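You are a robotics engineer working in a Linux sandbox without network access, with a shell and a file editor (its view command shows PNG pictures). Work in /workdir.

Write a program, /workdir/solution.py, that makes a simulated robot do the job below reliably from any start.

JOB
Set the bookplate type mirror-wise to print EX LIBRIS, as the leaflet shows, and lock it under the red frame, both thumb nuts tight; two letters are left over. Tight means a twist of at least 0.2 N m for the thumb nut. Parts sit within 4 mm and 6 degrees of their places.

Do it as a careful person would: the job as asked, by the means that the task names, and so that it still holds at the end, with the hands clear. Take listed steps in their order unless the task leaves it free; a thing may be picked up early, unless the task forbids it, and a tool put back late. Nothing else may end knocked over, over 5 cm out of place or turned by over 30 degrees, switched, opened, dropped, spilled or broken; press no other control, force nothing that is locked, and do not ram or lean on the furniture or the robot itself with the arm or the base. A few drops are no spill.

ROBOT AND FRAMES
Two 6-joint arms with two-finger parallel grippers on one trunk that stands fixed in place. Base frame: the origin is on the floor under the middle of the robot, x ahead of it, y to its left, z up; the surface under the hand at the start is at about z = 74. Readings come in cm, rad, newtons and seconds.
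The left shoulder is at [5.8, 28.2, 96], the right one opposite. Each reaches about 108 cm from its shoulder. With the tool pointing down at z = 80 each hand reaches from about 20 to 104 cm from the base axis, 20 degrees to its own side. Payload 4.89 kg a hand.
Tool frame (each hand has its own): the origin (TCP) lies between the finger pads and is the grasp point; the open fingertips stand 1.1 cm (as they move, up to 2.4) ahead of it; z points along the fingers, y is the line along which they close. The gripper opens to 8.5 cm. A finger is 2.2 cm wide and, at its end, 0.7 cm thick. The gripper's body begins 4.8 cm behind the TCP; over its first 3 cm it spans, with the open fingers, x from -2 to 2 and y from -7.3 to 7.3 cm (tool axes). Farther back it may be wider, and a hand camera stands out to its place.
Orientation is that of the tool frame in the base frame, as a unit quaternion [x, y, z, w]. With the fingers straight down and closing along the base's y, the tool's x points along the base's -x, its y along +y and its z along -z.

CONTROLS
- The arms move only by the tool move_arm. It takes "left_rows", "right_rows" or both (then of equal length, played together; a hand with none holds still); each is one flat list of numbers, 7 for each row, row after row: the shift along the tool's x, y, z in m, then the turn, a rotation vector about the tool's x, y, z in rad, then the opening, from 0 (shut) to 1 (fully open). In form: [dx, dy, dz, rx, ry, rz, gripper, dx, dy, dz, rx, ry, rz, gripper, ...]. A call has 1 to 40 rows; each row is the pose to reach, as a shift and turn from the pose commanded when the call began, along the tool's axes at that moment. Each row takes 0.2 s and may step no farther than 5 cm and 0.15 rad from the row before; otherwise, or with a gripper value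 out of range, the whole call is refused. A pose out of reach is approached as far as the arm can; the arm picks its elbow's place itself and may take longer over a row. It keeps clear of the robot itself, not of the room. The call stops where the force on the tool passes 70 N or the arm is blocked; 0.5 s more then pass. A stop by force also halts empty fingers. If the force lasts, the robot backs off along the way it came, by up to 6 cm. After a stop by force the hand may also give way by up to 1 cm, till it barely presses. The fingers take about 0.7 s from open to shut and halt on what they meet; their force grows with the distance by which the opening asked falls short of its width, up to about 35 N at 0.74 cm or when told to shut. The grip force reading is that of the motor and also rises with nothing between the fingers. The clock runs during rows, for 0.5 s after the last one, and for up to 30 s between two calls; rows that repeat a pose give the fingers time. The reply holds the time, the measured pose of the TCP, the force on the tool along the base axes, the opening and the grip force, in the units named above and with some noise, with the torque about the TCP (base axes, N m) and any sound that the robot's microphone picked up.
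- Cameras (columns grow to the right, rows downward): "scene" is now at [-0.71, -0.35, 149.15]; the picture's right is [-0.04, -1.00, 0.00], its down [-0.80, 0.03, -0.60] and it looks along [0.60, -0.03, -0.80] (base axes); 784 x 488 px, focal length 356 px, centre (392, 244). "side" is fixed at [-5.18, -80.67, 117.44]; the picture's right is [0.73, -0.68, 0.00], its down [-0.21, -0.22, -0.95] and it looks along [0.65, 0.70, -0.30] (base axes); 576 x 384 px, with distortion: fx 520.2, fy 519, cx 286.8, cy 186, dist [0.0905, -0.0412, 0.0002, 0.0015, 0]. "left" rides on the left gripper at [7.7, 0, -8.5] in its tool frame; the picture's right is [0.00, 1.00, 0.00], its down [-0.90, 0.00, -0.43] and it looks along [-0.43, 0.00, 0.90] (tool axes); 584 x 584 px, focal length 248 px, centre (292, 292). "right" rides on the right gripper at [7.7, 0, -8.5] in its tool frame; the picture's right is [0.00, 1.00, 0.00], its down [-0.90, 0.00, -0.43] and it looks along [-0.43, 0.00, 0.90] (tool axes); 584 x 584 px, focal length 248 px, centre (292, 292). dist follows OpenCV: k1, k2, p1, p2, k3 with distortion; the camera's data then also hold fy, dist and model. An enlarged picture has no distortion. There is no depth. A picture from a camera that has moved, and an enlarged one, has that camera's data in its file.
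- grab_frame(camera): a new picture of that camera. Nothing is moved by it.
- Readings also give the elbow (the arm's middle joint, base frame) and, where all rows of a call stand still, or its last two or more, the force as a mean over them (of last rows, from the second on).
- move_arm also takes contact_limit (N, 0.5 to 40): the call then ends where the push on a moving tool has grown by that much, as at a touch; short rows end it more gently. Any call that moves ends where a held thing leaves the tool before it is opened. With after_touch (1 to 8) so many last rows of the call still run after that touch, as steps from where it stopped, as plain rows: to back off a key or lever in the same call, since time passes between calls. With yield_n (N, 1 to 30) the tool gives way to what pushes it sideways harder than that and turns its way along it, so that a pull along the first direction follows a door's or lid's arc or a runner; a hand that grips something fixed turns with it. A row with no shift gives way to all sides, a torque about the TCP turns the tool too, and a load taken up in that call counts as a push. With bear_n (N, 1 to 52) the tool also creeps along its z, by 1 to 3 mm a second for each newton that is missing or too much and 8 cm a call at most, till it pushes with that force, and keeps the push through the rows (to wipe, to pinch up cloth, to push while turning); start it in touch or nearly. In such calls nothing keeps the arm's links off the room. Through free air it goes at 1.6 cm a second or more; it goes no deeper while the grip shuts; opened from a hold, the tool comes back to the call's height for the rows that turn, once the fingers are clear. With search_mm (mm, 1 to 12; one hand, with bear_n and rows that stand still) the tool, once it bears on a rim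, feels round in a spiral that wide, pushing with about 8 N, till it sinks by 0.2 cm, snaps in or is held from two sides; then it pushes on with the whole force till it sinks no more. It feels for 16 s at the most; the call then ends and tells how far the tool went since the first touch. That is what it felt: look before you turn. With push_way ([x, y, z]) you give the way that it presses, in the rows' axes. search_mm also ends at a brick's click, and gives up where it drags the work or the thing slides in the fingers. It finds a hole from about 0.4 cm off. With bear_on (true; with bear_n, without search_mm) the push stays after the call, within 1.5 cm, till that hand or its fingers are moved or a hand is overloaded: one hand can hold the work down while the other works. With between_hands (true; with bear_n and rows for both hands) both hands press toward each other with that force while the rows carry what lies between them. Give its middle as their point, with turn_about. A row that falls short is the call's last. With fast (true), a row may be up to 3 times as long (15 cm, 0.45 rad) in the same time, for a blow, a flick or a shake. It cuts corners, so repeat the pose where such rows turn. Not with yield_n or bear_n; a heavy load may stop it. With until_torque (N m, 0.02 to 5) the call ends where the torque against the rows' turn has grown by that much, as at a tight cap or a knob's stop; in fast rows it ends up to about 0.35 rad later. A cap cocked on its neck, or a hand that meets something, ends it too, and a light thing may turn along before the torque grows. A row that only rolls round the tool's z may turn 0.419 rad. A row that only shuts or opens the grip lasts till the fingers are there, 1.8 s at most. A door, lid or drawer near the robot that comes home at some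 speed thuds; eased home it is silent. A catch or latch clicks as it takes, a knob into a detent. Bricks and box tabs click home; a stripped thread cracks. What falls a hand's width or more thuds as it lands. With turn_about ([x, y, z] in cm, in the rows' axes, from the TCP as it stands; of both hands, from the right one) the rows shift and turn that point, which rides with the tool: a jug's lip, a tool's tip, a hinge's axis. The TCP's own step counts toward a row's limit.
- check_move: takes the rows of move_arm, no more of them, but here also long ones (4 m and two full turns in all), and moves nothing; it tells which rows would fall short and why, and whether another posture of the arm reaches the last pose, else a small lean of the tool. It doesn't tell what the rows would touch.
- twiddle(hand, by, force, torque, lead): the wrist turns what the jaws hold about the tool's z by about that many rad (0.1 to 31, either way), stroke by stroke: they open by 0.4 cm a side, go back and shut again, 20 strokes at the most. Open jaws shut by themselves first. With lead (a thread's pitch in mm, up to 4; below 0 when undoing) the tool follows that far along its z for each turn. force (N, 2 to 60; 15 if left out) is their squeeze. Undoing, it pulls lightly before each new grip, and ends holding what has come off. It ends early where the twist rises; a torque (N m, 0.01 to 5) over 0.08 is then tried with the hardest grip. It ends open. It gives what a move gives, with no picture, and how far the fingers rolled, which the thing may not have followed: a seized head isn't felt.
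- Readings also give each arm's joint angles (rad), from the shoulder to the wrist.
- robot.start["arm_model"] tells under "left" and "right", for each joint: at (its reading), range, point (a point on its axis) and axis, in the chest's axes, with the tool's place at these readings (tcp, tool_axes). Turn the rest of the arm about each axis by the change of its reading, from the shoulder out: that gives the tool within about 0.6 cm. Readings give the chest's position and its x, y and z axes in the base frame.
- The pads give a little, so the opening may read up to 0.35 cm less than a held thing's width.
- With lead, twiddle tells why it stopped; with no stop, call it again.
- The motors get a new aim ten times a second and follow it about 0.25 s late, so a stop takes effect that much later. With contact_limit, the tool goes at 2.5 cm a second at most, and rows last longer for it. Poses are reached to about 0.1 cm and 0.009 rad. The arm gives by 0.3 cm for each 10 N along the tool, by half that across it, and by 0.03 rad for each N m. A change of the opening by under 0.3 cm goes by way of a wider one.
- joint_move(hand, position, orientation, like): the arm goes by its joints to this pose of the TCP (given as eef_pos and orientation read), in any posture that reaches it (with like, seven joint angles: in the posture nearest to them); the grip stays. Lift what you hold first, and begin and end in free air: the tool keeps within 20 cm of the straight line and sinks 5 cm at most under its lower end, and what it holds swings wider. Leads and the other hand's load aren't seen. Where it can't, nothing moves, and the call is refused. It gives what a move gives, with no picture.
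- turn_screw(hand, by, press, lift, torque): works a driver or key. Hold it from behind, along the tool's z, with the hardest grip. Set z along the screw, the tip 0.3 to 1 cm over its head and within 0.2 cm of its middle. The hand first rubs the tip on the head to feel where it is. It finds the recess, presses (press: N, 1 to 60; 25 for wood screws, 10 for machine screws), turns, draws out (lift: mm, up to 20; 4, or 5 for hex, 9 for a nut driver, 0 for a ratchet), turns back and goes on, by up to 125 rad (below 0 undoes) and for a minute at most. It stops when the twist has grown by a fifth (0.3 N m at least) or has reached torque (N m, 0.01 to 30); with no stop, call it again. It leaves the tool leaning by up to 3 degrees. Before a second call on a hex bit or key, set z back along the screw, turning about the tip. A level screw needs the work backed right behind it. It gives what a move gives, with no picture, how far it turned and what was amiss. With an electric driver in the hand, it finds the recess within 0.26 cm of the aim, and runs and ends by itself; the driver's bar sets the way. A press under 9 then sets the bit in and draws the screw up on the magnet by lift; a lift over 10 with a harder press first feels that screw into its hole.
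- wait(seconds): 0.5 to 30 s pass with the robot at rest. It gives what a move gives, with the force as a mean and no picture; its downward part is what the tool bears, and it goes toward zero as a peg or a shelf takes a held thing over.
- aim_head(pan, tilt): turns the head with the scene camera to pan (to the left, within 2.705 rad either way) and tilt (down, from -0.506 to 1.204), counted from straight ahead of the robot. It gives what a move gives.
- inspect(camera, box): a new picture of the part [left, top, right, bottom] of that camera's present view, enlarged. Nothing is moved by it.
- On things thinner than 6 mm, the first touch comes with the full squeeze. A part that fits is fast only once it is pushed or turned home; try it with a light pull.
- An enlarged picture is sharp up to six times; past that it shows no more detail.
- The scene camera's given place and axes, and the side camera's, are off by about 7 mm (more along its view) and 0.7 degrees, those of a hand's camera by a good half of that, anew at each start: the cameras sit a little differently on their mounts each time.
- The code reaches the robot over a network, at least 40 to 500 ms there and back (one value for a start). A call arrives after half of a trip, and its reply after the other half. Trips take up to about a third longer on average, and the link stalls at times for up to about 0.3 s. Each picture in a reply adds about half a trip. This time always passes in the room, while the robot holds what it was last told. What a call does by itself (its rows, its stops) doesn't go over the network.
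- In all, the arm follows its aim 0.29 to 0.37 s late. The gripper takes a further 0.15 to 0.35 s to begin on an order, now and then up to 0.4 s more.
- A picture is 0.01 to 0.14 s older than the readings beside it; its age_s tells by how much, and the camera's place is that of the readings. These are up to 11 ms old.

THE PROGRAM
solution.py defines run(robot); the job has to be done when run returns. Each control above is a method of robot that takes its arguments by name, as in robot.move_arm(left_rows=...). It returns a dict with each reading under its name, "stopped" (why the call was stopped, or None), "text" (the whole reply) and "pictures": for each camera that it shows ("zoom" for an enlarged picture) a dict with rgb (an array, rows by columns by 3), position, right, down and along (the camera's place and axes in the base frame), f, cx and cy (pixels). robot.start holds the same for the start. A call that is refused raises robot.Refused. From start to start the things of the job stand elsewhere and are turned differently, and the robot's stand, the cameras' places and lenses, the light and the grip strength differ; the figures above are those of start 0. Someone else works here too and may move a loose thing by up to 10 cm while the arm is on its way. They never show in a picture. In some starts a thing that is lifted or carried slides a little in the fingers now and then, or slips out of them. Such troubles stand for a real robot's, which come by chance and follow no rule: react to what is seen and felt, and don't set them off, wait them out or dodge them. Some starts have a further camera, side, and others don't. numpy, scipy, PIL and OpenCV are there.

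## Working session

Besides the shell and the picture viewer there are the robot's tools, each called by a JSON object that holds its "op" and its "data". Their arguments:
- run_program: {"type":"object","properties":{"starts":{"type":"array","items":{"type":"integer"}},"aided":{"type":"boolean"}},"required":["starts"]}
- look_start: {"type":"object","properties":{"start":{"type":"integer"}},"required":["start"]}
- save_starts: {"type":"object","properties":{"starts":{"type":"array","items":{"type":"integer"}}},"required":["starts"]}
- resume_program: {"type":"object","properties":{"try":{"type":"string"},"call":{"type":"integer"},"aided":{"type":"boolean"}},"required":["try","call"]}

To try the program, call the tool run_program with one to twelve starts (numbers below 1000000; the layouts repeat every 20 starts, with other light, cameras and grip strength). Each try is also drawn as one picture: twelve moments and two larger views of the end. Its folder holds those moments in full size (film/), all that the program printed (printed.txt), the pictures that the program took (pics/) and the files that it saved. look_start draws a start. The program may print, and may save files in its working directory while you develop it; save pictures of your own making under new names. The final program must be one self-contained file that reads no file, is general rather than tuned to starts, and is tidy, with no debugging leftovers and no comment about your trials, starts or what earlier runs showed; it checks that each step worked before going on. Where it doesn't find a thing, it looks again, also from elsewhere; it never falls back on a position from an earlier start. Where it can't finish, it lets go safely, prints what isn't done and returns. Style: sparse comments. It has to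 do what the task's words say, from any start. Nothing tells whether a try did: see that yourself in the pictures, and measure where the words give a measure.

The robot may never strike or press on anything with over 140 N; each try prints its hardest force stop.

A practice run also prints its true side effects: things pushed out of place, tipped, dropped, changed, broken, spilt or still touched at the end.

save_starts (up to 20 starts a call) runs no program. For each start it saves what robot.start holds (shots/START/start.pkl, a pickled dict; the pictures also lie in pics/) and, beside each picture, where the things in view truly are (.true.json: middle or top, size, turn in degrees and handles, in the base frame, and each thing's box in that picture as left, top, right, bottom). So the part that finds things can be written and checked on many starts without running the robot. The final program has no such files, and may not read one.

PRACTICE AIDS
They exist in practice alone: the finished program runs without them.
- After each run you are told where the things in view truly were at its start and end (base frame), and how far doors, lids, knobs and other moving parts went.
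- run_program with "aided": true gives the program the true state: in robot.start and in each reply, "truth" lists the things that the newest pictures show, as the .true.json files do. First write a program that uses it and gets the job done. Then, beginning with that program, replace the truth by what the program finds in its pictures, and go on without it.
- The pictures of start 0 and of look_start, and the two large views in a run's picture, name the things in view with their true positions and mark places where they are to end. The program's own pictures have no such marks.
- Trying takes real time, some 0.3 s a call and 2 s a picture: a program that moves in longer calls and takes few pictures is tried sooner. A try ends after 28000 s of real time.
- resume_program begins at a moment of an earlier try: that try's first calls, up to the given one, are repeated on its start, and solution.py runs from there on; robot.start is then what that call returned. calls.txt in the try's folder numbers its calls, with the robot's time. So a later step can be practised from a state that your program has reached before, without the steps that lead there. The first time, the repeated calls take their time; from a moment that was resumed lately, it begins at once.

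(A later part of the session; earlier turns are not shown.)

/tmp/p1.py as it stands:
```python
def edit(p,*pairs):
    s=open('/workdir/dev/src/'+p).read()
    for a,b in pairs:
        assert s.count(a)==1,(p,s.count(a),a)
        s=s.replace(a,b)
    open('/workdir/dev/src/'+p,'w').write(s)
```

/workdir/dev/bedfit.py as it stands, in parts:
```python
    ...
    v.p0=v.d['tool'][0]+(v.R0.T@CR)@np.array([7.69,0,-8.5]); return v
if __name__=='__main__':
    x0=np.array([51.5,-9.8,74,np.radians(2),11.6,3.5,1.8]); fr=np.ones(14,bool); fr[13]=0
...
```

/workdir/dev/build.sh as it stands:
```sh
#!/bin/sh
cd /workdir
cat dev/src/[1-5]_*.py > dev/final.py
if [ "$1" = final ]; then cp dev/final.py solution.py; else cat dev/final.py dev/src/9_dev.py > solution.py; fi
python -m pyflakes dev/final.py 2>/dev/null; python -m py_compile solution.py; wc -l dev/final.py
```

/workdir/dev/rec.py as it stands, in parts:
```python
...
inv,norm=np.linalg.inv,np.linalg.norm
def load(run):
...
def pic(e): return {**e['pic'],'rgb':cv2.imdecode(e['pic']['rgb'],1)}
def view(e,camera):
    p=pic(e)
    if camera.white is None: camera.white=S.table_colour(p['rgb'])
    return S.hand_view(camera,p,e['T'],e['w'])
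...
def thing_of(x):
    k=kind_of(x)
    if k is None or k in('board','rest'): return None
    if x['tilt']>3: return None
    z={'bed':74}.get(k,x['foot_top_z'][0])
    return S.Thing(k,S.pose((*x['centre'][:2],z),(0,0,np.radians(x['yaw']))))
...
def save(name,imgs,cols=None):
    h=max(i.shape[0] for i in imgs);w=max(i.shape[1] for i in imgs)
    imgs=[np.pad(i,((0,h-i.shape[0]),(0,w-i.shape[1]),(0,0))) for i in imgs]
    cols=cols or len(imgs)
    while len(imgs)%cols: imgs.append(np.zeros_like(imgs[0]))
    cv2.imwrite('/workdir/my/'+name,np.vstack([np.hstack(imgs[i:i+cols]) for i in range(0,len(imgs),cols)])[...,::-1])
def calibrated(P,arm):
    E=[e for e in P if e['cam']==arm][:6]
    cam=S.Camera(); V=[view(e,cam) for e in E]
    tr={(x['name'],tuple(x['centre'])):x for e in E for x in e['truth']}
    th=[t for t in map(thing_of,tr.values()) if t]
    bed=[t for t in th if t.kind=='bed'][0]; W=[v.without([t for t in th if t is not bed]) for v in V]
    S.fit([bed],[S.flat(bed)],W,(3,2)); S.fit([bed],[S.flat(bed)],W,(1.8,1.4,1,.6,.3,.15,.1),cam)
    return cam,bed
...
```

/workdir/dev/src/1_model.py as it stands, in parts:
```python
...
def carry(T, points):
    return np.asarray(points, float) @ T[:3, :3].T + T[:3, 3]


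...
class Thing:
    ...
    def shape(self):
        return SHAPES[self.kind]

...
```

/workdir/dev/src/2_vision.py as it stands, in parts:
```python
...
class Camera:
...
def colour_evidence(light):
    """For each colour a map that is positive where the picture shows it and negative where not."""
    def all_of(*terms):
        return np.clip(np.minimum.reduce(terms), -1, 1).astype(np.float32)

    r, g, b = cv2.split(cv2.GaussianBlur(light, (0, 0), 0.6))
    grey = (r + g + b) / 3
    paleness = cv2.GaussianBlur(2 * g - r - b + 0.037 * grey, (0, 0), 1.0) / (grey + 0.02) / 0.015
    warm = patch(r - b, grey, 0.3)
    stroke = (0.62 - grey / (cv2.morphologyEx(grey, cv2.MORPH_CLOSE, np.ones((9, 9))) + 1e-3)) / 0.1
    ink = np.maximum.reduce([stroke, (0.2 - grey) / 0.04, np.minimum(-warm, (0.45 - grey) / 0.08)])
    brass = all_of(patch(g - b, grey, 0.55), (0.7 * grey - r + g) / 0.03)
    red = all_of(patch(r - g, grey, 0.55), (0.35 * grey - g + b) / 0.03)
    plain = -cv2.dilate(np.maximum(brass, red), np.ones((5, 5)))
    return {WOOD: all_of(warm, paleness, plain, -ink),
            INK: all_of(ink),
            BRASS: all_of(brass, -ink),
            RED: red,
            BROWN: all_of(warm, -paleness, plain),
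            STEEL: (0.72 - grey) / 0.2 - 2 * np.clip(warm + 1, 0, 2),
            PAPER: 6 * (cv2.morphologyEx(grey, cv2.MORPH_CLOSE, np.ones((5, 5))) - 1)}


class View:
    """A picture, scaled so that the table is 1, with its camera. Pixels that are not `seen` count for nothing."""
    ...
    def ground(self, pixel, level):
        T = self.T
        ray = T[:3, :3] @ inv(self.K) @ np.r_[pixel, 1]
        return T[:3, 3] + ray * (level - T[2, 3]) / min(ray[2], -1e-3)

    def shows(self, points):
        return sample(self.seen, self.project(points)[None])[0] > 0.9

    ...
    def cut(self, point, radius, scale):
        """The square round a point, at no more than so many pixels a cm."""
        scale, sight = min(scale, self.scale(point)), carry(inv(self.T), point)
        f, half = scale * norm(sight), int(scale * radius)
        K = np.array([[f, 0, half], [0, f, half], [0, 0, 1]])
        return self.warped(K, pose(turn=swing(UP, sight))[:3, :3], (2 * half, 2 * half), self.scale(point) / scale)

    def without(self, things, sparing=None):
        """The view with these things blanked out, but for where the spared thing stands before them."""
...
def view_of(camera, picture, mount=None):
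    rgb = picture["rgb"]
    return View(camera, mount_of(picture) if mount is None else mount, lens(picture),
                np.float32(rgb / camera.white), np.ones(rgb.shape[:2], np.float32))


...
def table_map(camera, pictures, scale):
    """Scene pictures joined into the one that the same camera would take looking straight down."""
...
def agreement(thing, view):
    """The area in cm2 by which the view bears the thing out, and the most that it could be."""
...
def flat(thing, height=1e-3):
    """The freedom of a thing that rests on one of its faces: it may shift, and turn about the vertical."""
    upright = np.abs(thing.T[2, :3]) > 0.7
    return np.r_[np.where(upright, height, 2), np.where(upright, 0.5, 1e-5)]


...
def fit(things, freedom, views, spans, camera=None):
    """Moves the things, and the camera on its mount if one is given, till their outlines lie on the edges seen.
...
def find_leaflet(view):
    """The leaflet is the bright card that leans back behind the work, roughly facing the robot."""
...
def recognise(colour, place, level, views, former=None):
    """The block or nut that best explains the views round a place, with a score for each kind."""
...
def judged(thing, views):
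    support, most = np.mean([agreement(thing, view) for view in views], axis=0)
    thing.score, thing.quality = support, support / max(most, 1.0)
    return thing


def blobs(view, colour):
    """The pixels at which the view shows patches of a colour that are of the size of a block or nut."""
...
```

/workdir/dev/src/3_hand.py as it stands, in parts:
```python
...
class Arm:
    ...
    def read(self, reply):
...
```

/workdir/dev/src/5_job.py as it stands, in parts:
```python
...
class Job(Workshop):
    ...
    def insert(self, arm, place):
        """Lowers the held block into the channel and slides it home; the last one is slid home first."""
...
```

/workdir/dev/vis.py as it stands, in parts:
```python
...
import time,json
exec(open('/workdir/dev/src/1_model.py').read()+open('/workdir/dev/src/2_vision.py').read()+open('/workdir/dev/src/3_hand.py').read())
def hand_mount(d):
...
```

```bash
cd /workdir/runs; grep -B8 -A16 " 328 " 009_start44/dev.txt | cut -c1-200; echo; grep -B8 -A16 " 637 " 009_start52/dev.txt | cut -c1-200; echo;  sed -n '/start_nut/,$p' 009_start58/dev.txt | cut -c1-250
```

```text
 290   > pick #122 l L@[54.14 41.77 75.44] tilt0 yaw72.1 q0.93  
 296    exam2 #125 0.92 L@[54.13 41.76 75.54] tilt0 yaw71.9 q0.93 | true l bloc err[ 0.03 -0.04  0.14] tilt0 yaw72.0
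 300    feel6 short 0.14 [ 0.08 -0.14  0.16] F [0.4, -0.4, 1.0] 
 306    align [0.04 0.01 0.05] 0.28
 316   hold #134 [ 0.06  0.01 -0.13] [-0.03 -0.98  0.01] w 2.6 q0.98 | true l bloc err[-0.03 -0.02  0.04] tilt0 yaw-102.0
 316   check_bed #135 bed[-0.01  0.01  0.  ][0.   0.   0.02]|0.84
 322   feel6 short -0.07 [-0.08 -0.04 -0.07] F [1.4, 0.8, 1.3] 
 326   align [ 0.01 -0.03 -0.08] 0.19
 328   feel12 short 0.36 [-0.01 -0.05  0.36] F [-4.9, 1.6, 4.7] 
 330   feel14 short 0.35 [-0.02 -0.03  0.35] F [-2.4, -1.2, 9.4] 
 332   feel16 short 0.30 [-0.03 -0.02  0.3 ] F [-4.9, 1.4, 18.6] 
 334  TROUBLE the left arm did not get to its place
 334  > put_aside #144 l
 339   hold #146 [ 0.01  0.   -0.22] [-0.03 -2.53  0.03] w 2.6 q0.70 | true l bloc err[0.03 0.04 0.14] tilt1 yaw-45.0
 341   feel4 short -0.18 [-0.06 -0.09 -0.17] F [-0.1, 0.0, -0.2] 
 344   feel3 short 0.30 [-0.05 -0.07  0.29] F [-1.3, -1.0, 0.6] stop
 347   > survey #150
 354  found bed(62,-8,0|0.84) frame(64,-36,0|0.94) board(61,22,0|0.81) rest(61,-36,0|0.82) P(65,26,0|0.84) R(51,20,0|0.83) L(45,-2,0|0.70) B(47,26,0|0.83) F(58,24,0|0.84) I(73,29,0|0.87) S(41,7,0|0.80
 354  > set_block #159
 370   exam1 #162 0.89 L@[45.48 -2.61 75.44] tilt0 yaw-44.6 q0.89 | true l bloc err[ 0.08 -0.01  0.04] tilt0 yaw-45.0
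 370   > pick #162 l L@[45.48 -2.61 75.44] tilt0 yaw-44.6 q0.89  
 375    exam2 #165 0.84 L@[45.48 -2.58 75.52] tilt0 yaw-45.0 q0.84 | true l bloc err[0.08 0.02 0.12] tilt0 yaw-45.0
 381    feel6 short 0.10 [ 0.07 -0.07  0.11] F [-0.5, 0.6, -0.3] 
 385    align [ 0.01 -0.    0.05] 0.23
 391   hold #172 [-0.02  0.02 -0.08] [-0.03 -0.75 -0.  ] w 2.59 q0.97 | true l bloc err[-0.   -0.    0.04] tilt0 yaw-102.0

 607   > pick #270 l L@[83.55 19.55 75.44] tilt0 yaw-73.4 q0.87  
 612    exam2 #273 0.86 L@[83.52 19.55 75.46] tilt0 yaw-73.1 q0.89 | true l bloc err[ 0.02 -0.05  0.06] tilt0 yaw-73.0
 616    feel6 short 0.03 [0.06 0.11 0.03] F [0.0, -0.7, 0.4] 
 620    align [ 0.02 -0.01 -0.05] 0.12
 626   hold #280 [-0.09 -0.02  0.08] [ 0.06 -0.78 -0.01] w 2.6 q0.96 | true l bloc err[0.03 0.05 0.04] tilt0 yaw-86.0
 626   check_bed #281 bed[-0.    0.02  0.  ][0.   0.   0.03]|0.84
 631   feel6 short -0.07 [-0.   -0.04 -0.07] F [-0.1, 0.0, 0.3] 
 635   align [ 0.02  0.02 -0.06] 0.12
 637   feel12 short 0.38 [ 0.   -0.01  0.38] F [-1.0, 1.1, 6.8] 
 639   feel14 short 0.36 [ 0.01 -0.01  0.36] F [-0.9, 2.9, 15.4] 
 640   feel16 short 0.35 [ 0.01 -0.04  0.35] F [-2.5, 0.8, 20.7] 
 643  TROUBLE the left arm did not get to its place
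 643  > put_aside #290 l
 647   hold #292 [ 0.07  0.02 -0.58] [-0.01 -0.3  -0.03] w 2.6 q0.83 | true l bloc err[ 0.03 -0.04  0.01] tilt1 yaw-45.0
 649   feel4 short -0.07 [ 0.07 -0.04 -0.06] F [-0.2, 0.7, 0.0] 
 651   feel3 short 0.17 [-0.03 -0.    0.18] F [0.2, -0.2, 0.3] stop
 654   > survey #296
 660  found bed(58,-1,0|0.84) frame(73,-36,0|0.94) board(71,21,0|0.81) rest(70,-36,0|0.84) S(74,39,89|0.92) P(75,26,0|0.83) R(68,43,0|0.86) B(66,37,20|0.92) I(84,28,0|0.85) L(42,0,0|0.83) F(68,24,0|0.
 660  > set_block #305
 673   exam1 #308 0.86 L@[42.97  0.03 75.43] tilt0 yaw-44.9 q0.86 | true l bloc err[0.07 0.03 0.03] tilt0 yaw-45.0
 673   > pick #308 l L@[42.97  0.03 75.43] tilt0 yaw-44.9 q0.86  
 678    exam2 #311 0.86 L@[42.96  0.03 75.43] tilt0 yaw-44.8 q0.91 | true l bloc err[0.06 0.03 0.03] tilt0 yaw-45.0
 682    feel6 short 0.06 [ 0.18 -0.03  0.07] F [-0.8, 0.2, -0.3] 
 686    align [-0.02 -0.02 -0.02] 0.19
 692   hold #318 [ 0.01 -0.02 -0.01] [ 0.08 -0.67 -0.03] w 2.62 q0.96 | true l bloc err[-0.06 -0.02  0.09] tilt1 yaw-87.0

 824  > start_nut #431
 829   exam1 #433 0.91 nut@[ 58.98 -32.09  75.56] tilt0 yaw6.6 q0.91 | true thumb  err[-0.02  0.01  0.06] tilt0 yaw152.0
 829   > pick #433 r nut@[ 58.98 -32.09  75.56] tilt0 yaw6.6 q0.91  
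 834    exam2 #436 0.74 nut@[ 59.01 -32.09  75.44] tilt0 yaw6.3 q0.74 | true thumb  err[ 0.01  0.01 -0.06] tilt0 yaw152.0
 839    feel6 short -0.03 [-0.   -0.01 -0.04] F [0.1, -0.3, -0.5] 
 844    align [0.02 0.02 0.  ] 0.29
 850   hold #444 [0.01 0.01 0.  ] [-0.01 -0.65 -0.  ] w 2.59 q0.84 | true thumb  err[ 0.05  0.06 -0.09] tilt0 yaw178.0
 850   check_bed #445 forme[-0.04  0.06  0.  ][ 0.   -0.   -0.14]|0.74
 853   feel6 short -0.02 [-0.01  0.04 -0.02] F [-0.9, -0.4, -1.0] 
 858   align [0.01 0.04 0.  ] 0.30
 860   feel5 short 0.08 [ 0.02 -0.05  0.08] F [0.0, 0.9, -3.5] stop
 862   > tighten_nut #453
 866    align [-0.05  0.03  0.02] 0.16
 932    twiddle None 18.151 [[45.22, -0.04, 81.59]] 2.665 
 998    twiddle None 15.708 [[45.2, -0.08, 81.56]] 2.649 
1038    twiddle the grip shut on nothing 4.416 [[45.01, 0.05, 81.81]] 0.023 
1040    check_bed #462 forme[0.07 0.02 0.  ][ 0.   -0.    0.09]|0.72
1040  TROUBLE a thumb nut is not down and tight
1040   > survey #462
1047  found forme(54,3,0|0.72) board(66,32,0|0.69) rest(65,-23,0|0.71) P(70,36,0|0.86) F(63,34,0|0.89) nut(77,-27,0|0.81) front 28.0 back 94.7
1047   > tighten_nut #471
1065    feel6 short 0.12 [0.05 0.08 0.12] F [-0.6, -0.2, -0.7] 
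1069    align [-0.05 -0.02 -0.05] 0.31
1085    twiddle the twist at the wrist rose to the torque asked for 0.89 [[45.18, -0.07, 81.01]] -0.042 
1088    check_bed #482 forme[ 0.   -0.04 -0.  ][0.   0.   0.14]|0.78
1088  nuts {9.9: np.float64(3.8644529535145864)}
1088  > start_nut #482
1094   exam1 #484 0.91 nut@[ 78.03 -27.21  74.43] tilt8 yaw7.1 q0.91 | true thumb  err[ 0.13 -0.01 -0.27] tilt0 yaw174.0
1094   > pick #484 r nut@[ 78.03 -27.21  74.43] tilt8 yaw7.1 q0.91  
1098    exam2 #487 0.82 nut@[ 77.96 -27.19  74.67] tilt0 yaw-4.8 q0.88 | true thumb  err[ 0.06  0.01 -0.03] tilt0 yaw174.0
1105    feel6 short -0.03 [ 0.02  0.02 -0.03] F [0.9, 0.3, -0.2] 
1110    align [ 0.01 -0.01  0.  ] 0.35
1116   hold #496 [ 0.05 -0.01 -0.09] [ 0.02 -0.5  -0.01] w 2.6 q0.89 | true thumb  err[ 0.12  0.06 -0.16] tilt0 yaw178.0
1116   check_bed #497 forme[ 0.03  0.01 -0.  ][ 0.   -0.   -0.08]|0.86
1119   feel6 short 0.12 [-0.07 -0.03  0.12] F [0.2, 0.3, -0.5] 
1124   align [ 0.05 -0.01 -0.02] 0.35
1126   feel5 short -0.02 [ 0.08  0.04 -0.02] F [4.4, 0.6, -2.8] stop
1128   > tighten_nut #505
1131    align [ 0.01  0.04 -0.03] 0.11
1197    twiddle None 18.151 [[63.64, 7.05, 81.38]] 2.599 
1261    twiddle None 15.708 [[63.61, 7.08, 81.23]] 2.588 
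1298    twiddle the twist at the wrist rose to the torque asked for 4.171 [[63.65, 7.13, 81.22]] -0.124 
1300    check_bed #512 forme[-0.   -0.02 -0.  ][ 0.   -0.    0.23]|0.73
1300  nuts {9.9: np.float64(3.8644529535145864), -9.9: np.float64(3.8204059583299568)}
```

```bash
cd /workdir; export OMP_NUM_THREADS=1 OPENBLAS_NUM_THREADS=1; grep -nE "^ *(28[3-9]) " runs/009_start52/calls.txt | cut -c1-200; grep -nE "^ *(13[7-9]|14[0-3]) " runs/009_start44/calls.txt | cut -c1-200; head -5 runs/009_start44/calls.txt | cut -c1-200
cat > /tmp/t1.py <<'E'
import sys; sys.path.insert(0,'/workdir/dev')
from rec import *
C=pickle.load(open('/tmp/nutcrops.pkl','rb'))
print(len(C),type(C[0]), [getattr(x,'shape',x) for x in C[0]])
E
python /tmp/t1.py
```

```text
283:283 630.9 s move_arm
284:284 632.2 s move_arm
285:285 633.4 s move_arm
286:286 634.7 s move_arm
287:287 637.1 s move_arm
288:288 638.8 s move_arm
289:289 640.2 s move_arm
137:137 321.6 s move_arm
138:138 322.9 s move_arm
139:139 324.3 s move_arm
140:140 325.7 s move_arm
141:141 328.3 s move_arm
142:142 330.0 s move_arm
143:143 331.6 s move_arm
1 4.5 s move_arm
2 8.7 s move_arm
3 8.9 s grab_frame
4 9.3 s inspect
5 9.7 s inspect
447 <class 'tuple'> ['008_start40', 15, (56, 56, 3), (56, 56), (4, 4), (3, 3), (4, 4)]
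```

```bash
cd /workdir; export OMP_NUM_THREADS=1 OPENBLAS_NUM_THREADS=1
cat > /tmp/t1.py <<'E'
import sys; sys.path.insert(0,'/workdir/dev')
from rec import *
C=pickle.load(open('/tmp/nutcrops.pkl','rb'))
patch=S.patch
def make(rule):
    def colour_evidence(light):
        def all_of(*terms): return np.clip(np.minimum.reduce(terms), -1, 1).astype(np.float32)
        r, g, b = cv2.split(cv2.GaussianBlur(light, (0, 0), 0.6))
        grey = (r + g + b) / 3
        paleness = cv2.GaussianBlur(2 * g - r - b + 0.037 * grey, (0, 0), 1.0) / (grey + 0.02) / 0.015
        warm = patch(r - b, grey, 0.3)
        stroke = (0.62 - grey / (cv2.morphologyEx(grey, cv2.MORPH_CLOSE, np.ones((9, 9))) + 1e-3)) / 0.1
        ink = np.maximum.reduce([stroke, (0.2 - grey) / 0.04, np.minimum(-warm, (0.45 - grey) / 0.08)])
        brass = all_of(*rule(r,g,b,grey))
        red = all_of(patch(r - g, grey, 0.55), (0.35 * grey - g + b) / 0.03)
        plain = -cv2.dilate(np.maximum(brass, red), np.ones((5, 5)))
        return {S.WOOD: all_of(warm, paleness, plain, -ink), S.INK: all_of(ink), S.BRASS: all_of(brass, -ink), S.RED: red, S.BROWN: all_of(warm, -paleness, plain),
            S.STEEL: (0.72 - grey) / 0.2 - 2 * np.clip(warm + 1, 0, 2), S.PAPER: 6 * (cv2.morphologyEx(grey, cv2.MORPH_CLOSE, np.ones((5, 5))) - 1)}
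    return colour_evidence
RULES={'old':lambda r,g,b,y:(patch(g-b,y,.55),(.7*y-r+g)/.03),
 'y16':lambda r,g,b,y:(patch(2*g-r-b,y,.16),),
 'y13':lambda r,g,b,y:(patch(2*g-r-b,y,.13),),
 'gb4':lambda r,g,b,y:(patch(g-b,y,.4),(.7*y-r+g)/.03),
 'mix':lambda r,g,b,y:(patch(1.5*g-.5*r-b,y,.28),(.7*y-r+g)/.03),
 'mix25':lambda r,g,b,y:(patch(1.5*g-.5*r-b,y,.25),(.7*y-r+g)/.03),
}
if __name__=='__main__':
  for name,rule in RULES.items():
    S.colour_evidence=make(rule); Q=[];E=[]
    for run,n,light,seen,T,K,TT in C:
        v=S.View(S.Camera(),T,K,light,seen); t=S.Thing('nut',TT.copy())
        if S.agreement(t,v)[1]<4: continue
        S.fit([t],[S.flat(t,.02)],[v],(.6,.35,.2)); Q.append(S.judged(t,[v]).quality); E.append(norm(t.T[:2,3]-TT[:2,3]))
    print(name,len(Q),np.percentile(Q,[0,1,3,10,25,50,90]),np.percentile(E,[50,90,99]))
E
python /tmp/t1.py
```

```text
old 430 [-0.48 -0.13  0.23  0.53  0.72  0.79  0.86] [0.08 0.15 0.22]
y16 430 [0.47 0.49 0.5  0.7  0.75 0.82 0.9 ] [0.07 0.13 0.2 ]
y13 430 [0.51 0.54 0.55 0.73 0.77 0.84 0.91] [0.06 0.13 0.19]
gb4 430 [-0.08  0.39  0.52  0.7   0.76  0.82  0.9 ] [0.07 0.13 0.2 ]
mix 430 [0.35 0.51 0.52 0.7  0.76 0.82 0.89] [0.07 0.13 0.21]
mix25 430 [0.5  0.52 0.53 0.72 0.77 0.84 0.9 ] [0.07 0.13 0.2 ]
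```

```bash
cd /workdir; export OMP_NUM_THREADS=1 OPENBLAS_NUM_THREADS=1
cat > /tmp/t2.py <<'E'
import sys; sys.path.insert(0,'/workdir/dev'); sys.path.insert(0,'/tmp')
from rec import *
from t1 import make,RULES
import t1,glob,os
t1.S=S
names=['old','y16','y13']; Q={n:[] for n in names}; F={n:[] for n in names}
for run in sorted(os.listdir('runs')):
    if run<'008': continue
    start,R,P=load(run)
    cam,bed=calibrated(P,'left')
    E=[e for e in P if e['cam']=='left' and e['call']=='inspect'][::3][:12]
    for e in E:
        v0=view(e,cam)
        for x in e['truth']:
            t=thing_of(x)
            if t is None or len(t.kind)>1 or t.T[2,3]>75 or not v0.shows(S.carry(t.T,t.shape.corners)).all(): continue
            for n in names:
                S.colour_evidence=make(RULES[n]); v=v0.cut(t.centre,3,24)
                u=S.Thing(t.kind,t.T.copy()); S.fit([u],[S.flat(u,.02)],[v],(.4,.2)); Q[n].append(S.judged(u,[v]).quality)
                F[n].append((v.evidence[S.BRASS]>0).mean())
for n in names: print(n,len(Q[n]),np.percentile(Q[n],[0,1,3,10,25,50,90]),np.percentile(F[n],[50,90,99,100])*100)
print(np.percentile(np.array(Q['y13'])-Q['old'],[0,1,5,50,95]))
E
python /tmp/t2.py; ls shots | head -50 | tr '\n' ' '
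```

```text
old 101 [0.74 0.81 0.82 0.85 0.88 0.9  0.93] [0. 0. 0. 0.]
y16 101 [0.74 0.81 0.82 0.85 0.88 0.9  0.93] [0. 0. 0. 0.]
y13 101 [0.74 0.81 0.82 0.85 0.88 0.9  0.93] [0. 0. 0. 0.]
[0. 0. 0. 0. 0.]
0 1 10 11 12 13 14 15 16 17 18 19 2 3 4 5 6 7 8 9 
```

```bash
cd /workdir; export OMP_NUM_THREADS=1 OPENBLAS_NUM_THREADS=1
cat > /tmp/e.py <<'E'
exec(open('/tmp/p1.py').read())
edit('2_vision.py',("brass = all_of(patch(g - b, grey, 0.55), (0.7 * grey - r + g) / 0.03)","brass = all_of(patch(2 * g - r - b, grey, 0.14))"))
E
python /tmp/e.py; dev/build.sh
cat > /tmp/t3.py <<'E'
import sys; sys.path.insert(0,'/workdir/dev')
from rec import *
import os
for run in sorted(os.listdir('runs')):
    if run<'007': continue
    start,R,P=load(run)
    E=[e for e in P if e['cam']=='scene'][:7]
    cam=S.Camera(); v=S.table_map(cam,[pic(e) for e in E[1:]],14); whole=S.view_of(cam,pic(E[0])); lf=S.find_leaflet(whole); v=v.without([lf])
    tr={tuple(x['centre']):x for e in E for x in e['truth'] if 'nut' in x['name']}
    out=[]
    for px in S.blobs(v,S.BRASS):
        p=v.ground(px,75); x=min(tr.values(),key=lambda x:norm(p[:2]-x['centre'][:2])); lev=x['foot_top_z'][0]
        t=S.recognise(S.BRASS,v.ground(px,lev+.8),lev,[v.cut(p,5,24)])
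        out.append('%s d%.1f q%.2f tilt%d/%d'%(p[:2],norm(p[:2]-x['centre'][:2]),t.quality,np.degrees(t.tilt),x['tilt']))
    print(run,len(tr),len(S.blobs(v,S.WOOD)),out)
E
python /tmp/t3.py
```

```text
1494 dev/final.pyTraceback (most recent call last):
  File "/tmp/t3.py", line 6, in <module>
    start,R,P=load(run)
              ~~~~^^^^^
  File "/workdir/dev/rec.py", line 7, in load
    start,R=pickle.load(open(f'/workdir/runs/{run}/rec.pkl','rb'))
                        ~~~~^^^^^^^^^^^^^^^^^^^^^^^^^^^^^^^^^^^^^
FileNotFoundError: [Errno 2] No such file or directory: '/workdir/runs/007_start24/rec.pkl'
```

```bash
cd /workdir; export OMP_NUM_THREADS=1 OPENBLAS_NUM_THREADS=1; sed -i "s/run<'007'/run<'008'/" /tmp/t3.py; python /tmp/t3.py
```

```text
008_start40 2 14 ['[98.17 43.48] d84.4 q0.80 tilt90/0', '[98.49 53.39] d93.4 q0.67 tilt180/0', '[98.23 48.54] d89.0 q0.85 tilt143/0', '[ 57.83 -30.81] d1.0 q0.80 tilt0/0', '[ 50.04 -32.97] d1.7 q0.81 tilt0/0']
008_start42 2 14 ['[ 86.27 -34.19] d2.0 q0.89 tilt0/0', '[ 47.02 -43.36] d1.3 q0.89 tilt0/0']
008_start44 2 14 ['[99.02 58.97] d89.0 q0.62 tilt89/0', '[99.33 51.5 ] d83.1 q0.73 tilt89/0', '[ 49.22 -14.83] d0.3 q0.90 tilt0/0', '[ 52.97 -49.86] d0.8 q0.65 tilt90/90']
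008_start47 2 14 ['[ 70.41 -42.46] d2.1 q0.81 tilt0/0', '[64.43  2.94] d1.6 q0.84 tilt0/0']
009_start40 2 14 ['[98.49 53.39] d93.4 q0.67 tilt180/0', '[98.17 43.48] d84.4 q0.79 tilt90/0', '[98.23 48.53] d89.0 q0.85 tilt143/0', '[ 57.83 -30.81] d1.0 q0.80 tilt0/0', '[ 50.03 -32.98] d1.7 q0.81 tilt0/0']
009_start41 2 18 ['[ 61.77 -26.64] d0.9 q0.91 tilt0/0', '[ 51.71 -26.53] d0.7 q0.86 tilt0/0']
009_start44 2 14 ['[99.32 51.49] d83.1 q0.73 tilt89/0', '[99.02 58.97] d89.0 q0.63 tilt89/0', '[ 49.22 -14.83] d0.3 q0.89 tilt0/0', '[ 52.96 -49.85] d0.8 q0.67 tilt90/90']
009_start45 2 14 ['[99.6  50.39] d78.0 q0.79 tilt89/0', '[99.29 57.51] d84.0 q0.57 tilt89/0', '[ 59.07 -16.64] d0.8 q0.92 tilt0/0', '[ 51.92 -35.55] d0.9 q0.86 tilt0/0']
009_start48 2 14 ['[ 79.25 -18.3 ] d1.4 q0.79 tilt0/0', '[57.18 -1.67] d1.0 q0.83 tilt0/0']
009_start52 2 17 ['[ 85.31 -40.16] d0.8 q0.87 tilt0/0', '[ 55.14 -20.22] d0.8 q0.88 tilt0/0']
009_start58 2 14 ['[ 77.68 -25.45] d1.8 q0.83 tilt0/0', '[ 59.71 -30.88] d1.4 q0.86 tilt0/0']
009_start59 2 11 ['[ 80.43 -13.56] d2.2 q0.92 tilt0/0', '[ 53.84 -23.06] d2.0 q0.86 tilt0/0']
```

```bash
cd /workdir; export OMP_NUM_THREADS=1 OPENBLAS_NUM_THREADS=1; for r in runs/009*; do grep -m1 found $r/dev.txt | sed 's/.*front/front/'; done
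cat > /tmp/t4.py <<'E'
import sys; sys.path.insert(0,'/workdir/dev')
from rec import *
I=[]
for run in ['009_start40','009_start44','009_start45','009_start52']:
    start,R,P=load(run)
    E=[e for e in P if e['cam']=='scene'][:7]
    I.append(pic(E[0])['rgb'])
save('a.png',I,2)
E
python /tmp/t4.py
```

```text
front 25.5 back 89.9
front 32.5 back 99.5
front 25.0 back 88.7
front 25.0 back 88.7
front 27.5 back 94.7
front 33.0 back 99.5
front 28.0 back 94.7
front 37.5 back 104.3
```

View /workdir/my/a.png

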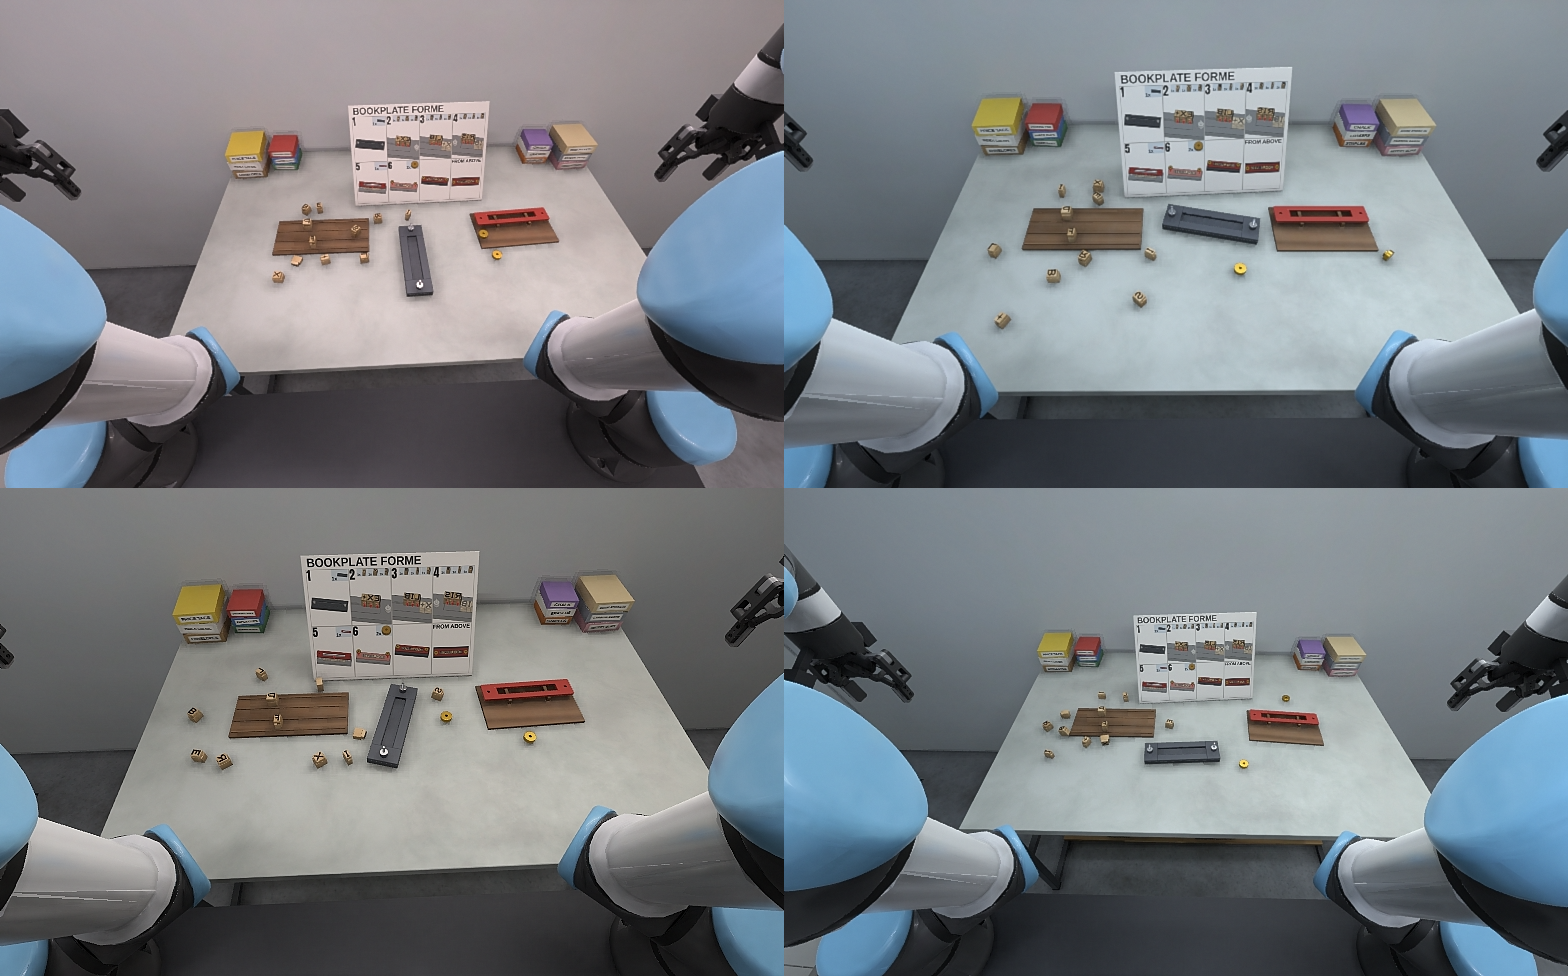

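```bash
cd /workdir; for s in 100 104 105 106 107 110; do echo == $s; grep -E "exam1|hold|TROUBLE|put_aside" /tmp/fake/$s/dev.txt | tail -12 | cut -c1-130; done
```

```text
== 100
1278   exam1 #869 0.98 I@[43.02  7.48 74.6 ] tilt90 yaw166.0 q0.98 
1286    > put_aside #874 l
1286     hold #875 [ 0.02  0.   -0.02] [ 0.02  0.1  -0.02] w 2.5624480133985434 q0.99 
1294   exam1 #881 0.98 I@[43.02  7.48 74.58] tilt90 yaw-69.8 q0.98 
1302    > put_aside #886 l
1302     hold #887 [ 0.03  0.   -0.02] [ 0.03  0.09 -0.03] w 2.560696240469981 q0.99 
1311   exam1 #893 0.98 I@[43.02  7.48 74.59] tilt90 yaw-84.8 q0.98 
1318    > put_aside #898 l
1318     hold #899 [ 0.03  0.   -0.02] [ 0.02 -0.32 -0.02] w 2.560246923744342 q1.00 
1327   exam1 #905 0.98 I@[43.02  7.48 74.6 ] tilt90 yaw-159.3 q0.98 
1335    > put_aside #910 l
1335     hold #911 [ 0.03  0.   -0.02] [ 0.02 -0.18 -0.02] w 2.5576029863353296 q0.99 
== 104
1167   exam1 #837 0.97 *@[38.01 34.99 75.25] tilt90 yaw-90.2 q0.97 
1174    > put_aside #842 l
1174     hold #843 [-0.   -0.01 -0.01] [-0.01 -0.    0.01] w 1.4544512359023143 q0.98 
1183   exam1 #849 0.97 *@[38.01 34.99 75.25] tilt90 yaw-90.2 q0.97 
1190    > put_aside #854 l
1190     hold #855 [-0.   -0.01  0.  ] [-0.36 -0.01 -0.02] w 1.4531627341425244 q0.98 
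1199   exam1 #861 0.96 *@[38.01 34.99 75.25] tilt90 yaw-90.2 q0.96 
1206    > put_aside #866 l
1206     hold #867 [-0.   -0.02 -0.01] [-0.45 -0.01 -0.01] w 1.4534500188210318 q0.98 
1215   exam1 #873 0.97 *@[38.   34.99 75.27] tilt90 yaw-90.2 q0.97 
1222    > put_aside #878 l
1222     hold #879 [-0.   -0.03 -0.01] [-0.39 -0.01 -0.04] w 1.4814179439434816 q0.98 
== 105
1216   exam1 #830 0.98 I@[43.02 14.99 74.59] tilt90 yaw-79.3 q0.98 
1223    > put_aside #835 l
1223     hold #836 [-0.03  0.   -0.02] [0.02 0.48 0.01] w 2.555050872045411 q1.00 
1232   exam1 #842 0.98 I@[43.02 14.99 74.6 ] tilt89 yaw-18.9 q0.98 
1239    > put_aside #847 l
1239     hold #848 [-0.03  0.   -0.02] [-0.    0.45 -0.  ] w 2.550808464726386 q1.00 
1248   exam1 #854 0.98 I@[43.02 14.99 74.59] tilt90 yaw-69.7 q0.98 
1255    > put_aside #859 l
1255     hold #860 [-0.03  0.   -0.02] [0.02 0.33 0.02] w 2.5546876897503674 q1.00 
1264   exam1 #866 0.98 I@[43.02 14.99 74.59] tilt90 yaw-38.8 q0.98 
1271    > put_aside #871 l
1271     hold #872 [-0.03  0.   -0.02] [-0.    0.19 -0.  ] w 2.552976333781724 q0.99 
== 106
1128   exam1 #824 0.94 E@[45.48 12.51 75.44] tilt0 yaw157.4 q0.94 
1135    > put_aside #829 l
1135     hold #830 [-0.02  0.   -0.02] [-0.    0.07  0.  ] w 2.5525889838489517 q0.97 
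1144   exam1 #836 0.94 E@[45.48 12.51 75.44] tilt0 yaw157.5 q0.94 
1151    > put_aside #841 l
1151     hold #842 [-0.02  0.   -0.02] [-0.    0.07  0.  ] w 2.5530705235140814 q0.97 
1160   exam1 #848 0.94 E@[45.48 12.51 75.44] tilt0 yaw157.5 q0.94 
1167    > put_aside #853 l
1167     hold #854 [-0.01  0.   -0.02] [ 0.   -0.03  0.03] w 2.5550208978748286 q0.97 
1176   exam1 #860 0.94 E@[45.49 12.51 75.44] tilt0 yaw157.5 q0.94 
1183    > put_aside #865 l
1183     hold #866 [-0.02  0.   -0.02] [ 0.   -0.    0.03] w 2.55561341855176 q0.97 
== 107
1339   exam1 #877 0.98 S@[75.51  2.48 74.88] tilt90 yaw-161.4 q0.98 
1347    > put_aside #882 l
1347     hold #883 [-0.02  0.   -0.02] [ 0.01 -0.33  0.01] w 2.5597610204938688 q0.99 
1356   exam1 #889 0.98 S@[75.51  2.48 74.89] tilt90 yaw-176.1 q0.98 
1363    > put_aside #894 l
1363     hold #895 [-0.01  0.   -0.01] [ 0.02 -0.05  0.03] w 2.5661337534661373 q0.99 
1372   exam1 #901 0.98 S@[75.51  2.48 74.89] tilt90 yaw-158.6 q0.98 
1380    > put_aside #906 l
1380     hold #907 [-0.03  0.   -0.03] [-0.01 -0.39 -0.  ] w 2.5567126839052774 q0.99 
1389   exam1 #913 0.98 S@[75.52  2.48 74.87] tilt91 yaw169.7 q0.98 
1397    > put_aside #918 l
1397     hold #919 [-0.01  0.   -0.02] [-0.01 -0.35 -0.  ] w 2.555962214384676 q0.99 
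== 110
1254   exam1 #854 0.98 I@[65.49  7.5  75.33] tilt89 yaw67.4 q0.98 
1261    > put_aside #859 l
1261     hold #860 [ 0.   -0.02  0.02] [0.56 0.   0.  ] w 1.1704469430609858 q0.99 
1270   exam1 #866 0.98 I@[65.49  7.5  75.32] tilt89 yaw67.4 q0.98 
1277    > put_aside #871 l
1277     hold #872 [ 0.   -0.01  0.  ] [0.16 0.   0.  ] w 1.167940599349576 q0.98 
1286   exam1 #878 0.98 I@[65.5   7.49 75.33] tilt90 yaw67.4 q0.98 
1293    > put_aside #883 l
1293     hold #884 [ 0.01 -0.02  0.02] [1.   0.   0.01] w 1.1744493746517748 q0.99 
1302   exam1 #890 0.98 I@[65.49  7.5  75.33] tilt89 yaw67.5 q0.98 
1309    > put_aside #895 l
1309     hold #896 [ 0.   -0.01 -0.  ] [ 0.22 -0.    0.  ] w 1.168901918538491 q0.98 
```

```bash
cd /workdir; head -8 /tmp/fake/106/dev.txt | cut -c1-300; grep -m1 -A3 found /tmp/fake/107/dev.txt | cut -c1-300;  grep -m1 found /tmp/fake/110/dev.txt | cut -c1-300; python - <<'E'
import json,glob,numpy as np,pickle
for lay in range(20):
    T={}
    for f in sorted(glob.glob(f'/workdir/shots/{lay}/pics/*.true.json')):
        j=json.load(open(f))
        for t in (j if isinstance(j,list) else j['things']): T[t['name']]=t
    b=T['type bed']; l=[v for k,v in T.items() if 'leaflet' in k]
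    a=np.radians(b['yaw']); d=np.array([np.cos(a),np.sin(a)]); d*=-np.sign(d[1])
    print(lay,b['centre'],b['yaw'],'E end',np.round(b['centre'][:2]+6.7*d,1),'leaflet',[(x['centre'],x['yaw']) for x in l])
E
```

```text
   0   > survey #0
  37    cal left [-0.01  0.   -0.  ] [0.01 0.02 0.02] bed@[59.6  -8.6  76.55] tilt0 yaw-27.0 q0.00 
  72    cal right [-0.01 -0.   -0.  ] [0.   0.02 0.02] bed@[59.6  -8.6  76.55] tilt0 yaw-27.0 q0.00 
  72  found bed(59,-8,0|0.00) frame(70,-41,0|0.97) board(67,17,0|0.84) rest(67,-41,0|0.87) X(69,37,180|0.97) R(57,24,89|0.96) X(76,11,89|0.96) P(70,21,0|0.96) S(59,-24,90|0.96) L(77,31,0|0.95) I(67,29,0|0.96) E(58,18,0|0.95) *(64,36,0|0.96) I(56,4,89|0.97) F(63,19,0|0.94) nut(53,-41,0|0.97) nut(57,-
  72  > set_block #39
  83   exam1 #43 0.95 E@[58.09 18.6  75.44] tilt0 yaw-179.0 q0.95 
  83   > pick #43 l E@[58.09 18.6  75.44] tilt0 yaw-179.0 q0.95  
  87    exam2 #46 0.95 E@[58.09 18.6  75.45] tilt0 yaw-179.0 q0.96 
  74  found bed(73,-10,0|0.00) frame(77,-31,0|0.97) board(76,26,0|0.86) rest(74,-31,0|0.79) X(89,30,180|0.97) X(68,37,0|0.96) S(78,1,90|0.97) B(59,31,90|0.96) P(44,32,0|0.95) *(60,19,0|0.96) I(76,36,0|0.96) L(66,42,0|0.95) I(87,34,90|0.96) F(73,29,0|0.95) E(73,9,0|0.94) nut(64,4,0|0.98) nut(68,-40,9
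  74  > set_block #39
  87   exam1 #44 0.95 E@[73.7   9.2  75.44] tilt0 yaw-86.8 q0.95 
  87   > pick #44 l E@[73.7   9.2  75.44] tilt0 yaw-86.8 q0.95  
  72  found bed(61,-15,0|0.00) frame(65,-43,0|0.98) board(62,-45,0|0.56) rest(62,-43,0|0.95) I(82,27,180|0.99) *(73,14,0|0.97) P(65,21,0|0.95) R(45,38,90|0.96) X(49,-20,173|0.93) X(43,25,0|0.95) L(75,20,0|0.95) F(58,19,0|0.95) I(49,19,0|0.95) B(42,17,0|0.94) E(42,-1,0|0.92) nut(51,-33,0|0.97) nut(43
0 [51.5, -9.8, 76.6] -178.0 E end [ 44.8 -10. ] leaflet []
1 [72.4, -2.3, 76.6] -63.0 E end [75.4 -8.3] leaflet []
2 [53.4, -14.4, 76.6] -116.0 E end [ 50.5 -20.4] leaflet []
3 [53.9, -5.1, 76.6] -90.0 E end [ 53.9 -11.8] leaflet []
4 [62.4, -9.0, 76.6] -102.0 E end [ 61.  -15.6] leaflet []
5 [57.0, -3.1, 76.6] -16.0 E end [63.4 -4.9] leaflet []
6 [59.6, -8.6, 76.6] 153.0 E end [ 65.6 -11.6] leaflet []
7 [73.4, -10.0, 76.6] -164.0 E end [ 67.  -11.8] leaflet []
8 [52.7, 10.4, 76.6] 178.0 E end [59.4 10.2] leaflet []
9 [59.5, -12.0, 76.6] -126.0 E end [ 55.6 -17.4] leaflet []
10 [61.9, -15.6, 76.6] -102.0 E end [ 60.5 -22.2] leaflet []
11 [59.1, 8.1, 76.6] -103.0 E end [57.6  1.6] leaflet []
12 [58.3, -1.3, 76.6] 94.0 E end [58.8 -8. ] leaflet []
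13 [60.9, 0.2, 76.6] 84.0 E end [60.2 -6.5] leaflet []
14 [57.5, -3.0, 76.6] -90.0 E end [57.5 -9.7] leaflet []
15 [53.9, -11.5, 76.6] -3.0 E end [ 60.6 -11.9] leaflet []
16 [49.2, -5.4, 76.6] 136.0 E end [ 54.  -10.1] leaflet []
17 [51.2, -0.7, 76.6] -9.0 E end [57.8 -1.7] leaflet []
18 [54.5, 3.5, 76.6] 21.0 E end [48.2  1.1] leaflet []
19 [65.9, 2.8, 76.6] 33.0 E end [60.3 -0.8] leaflet []
```

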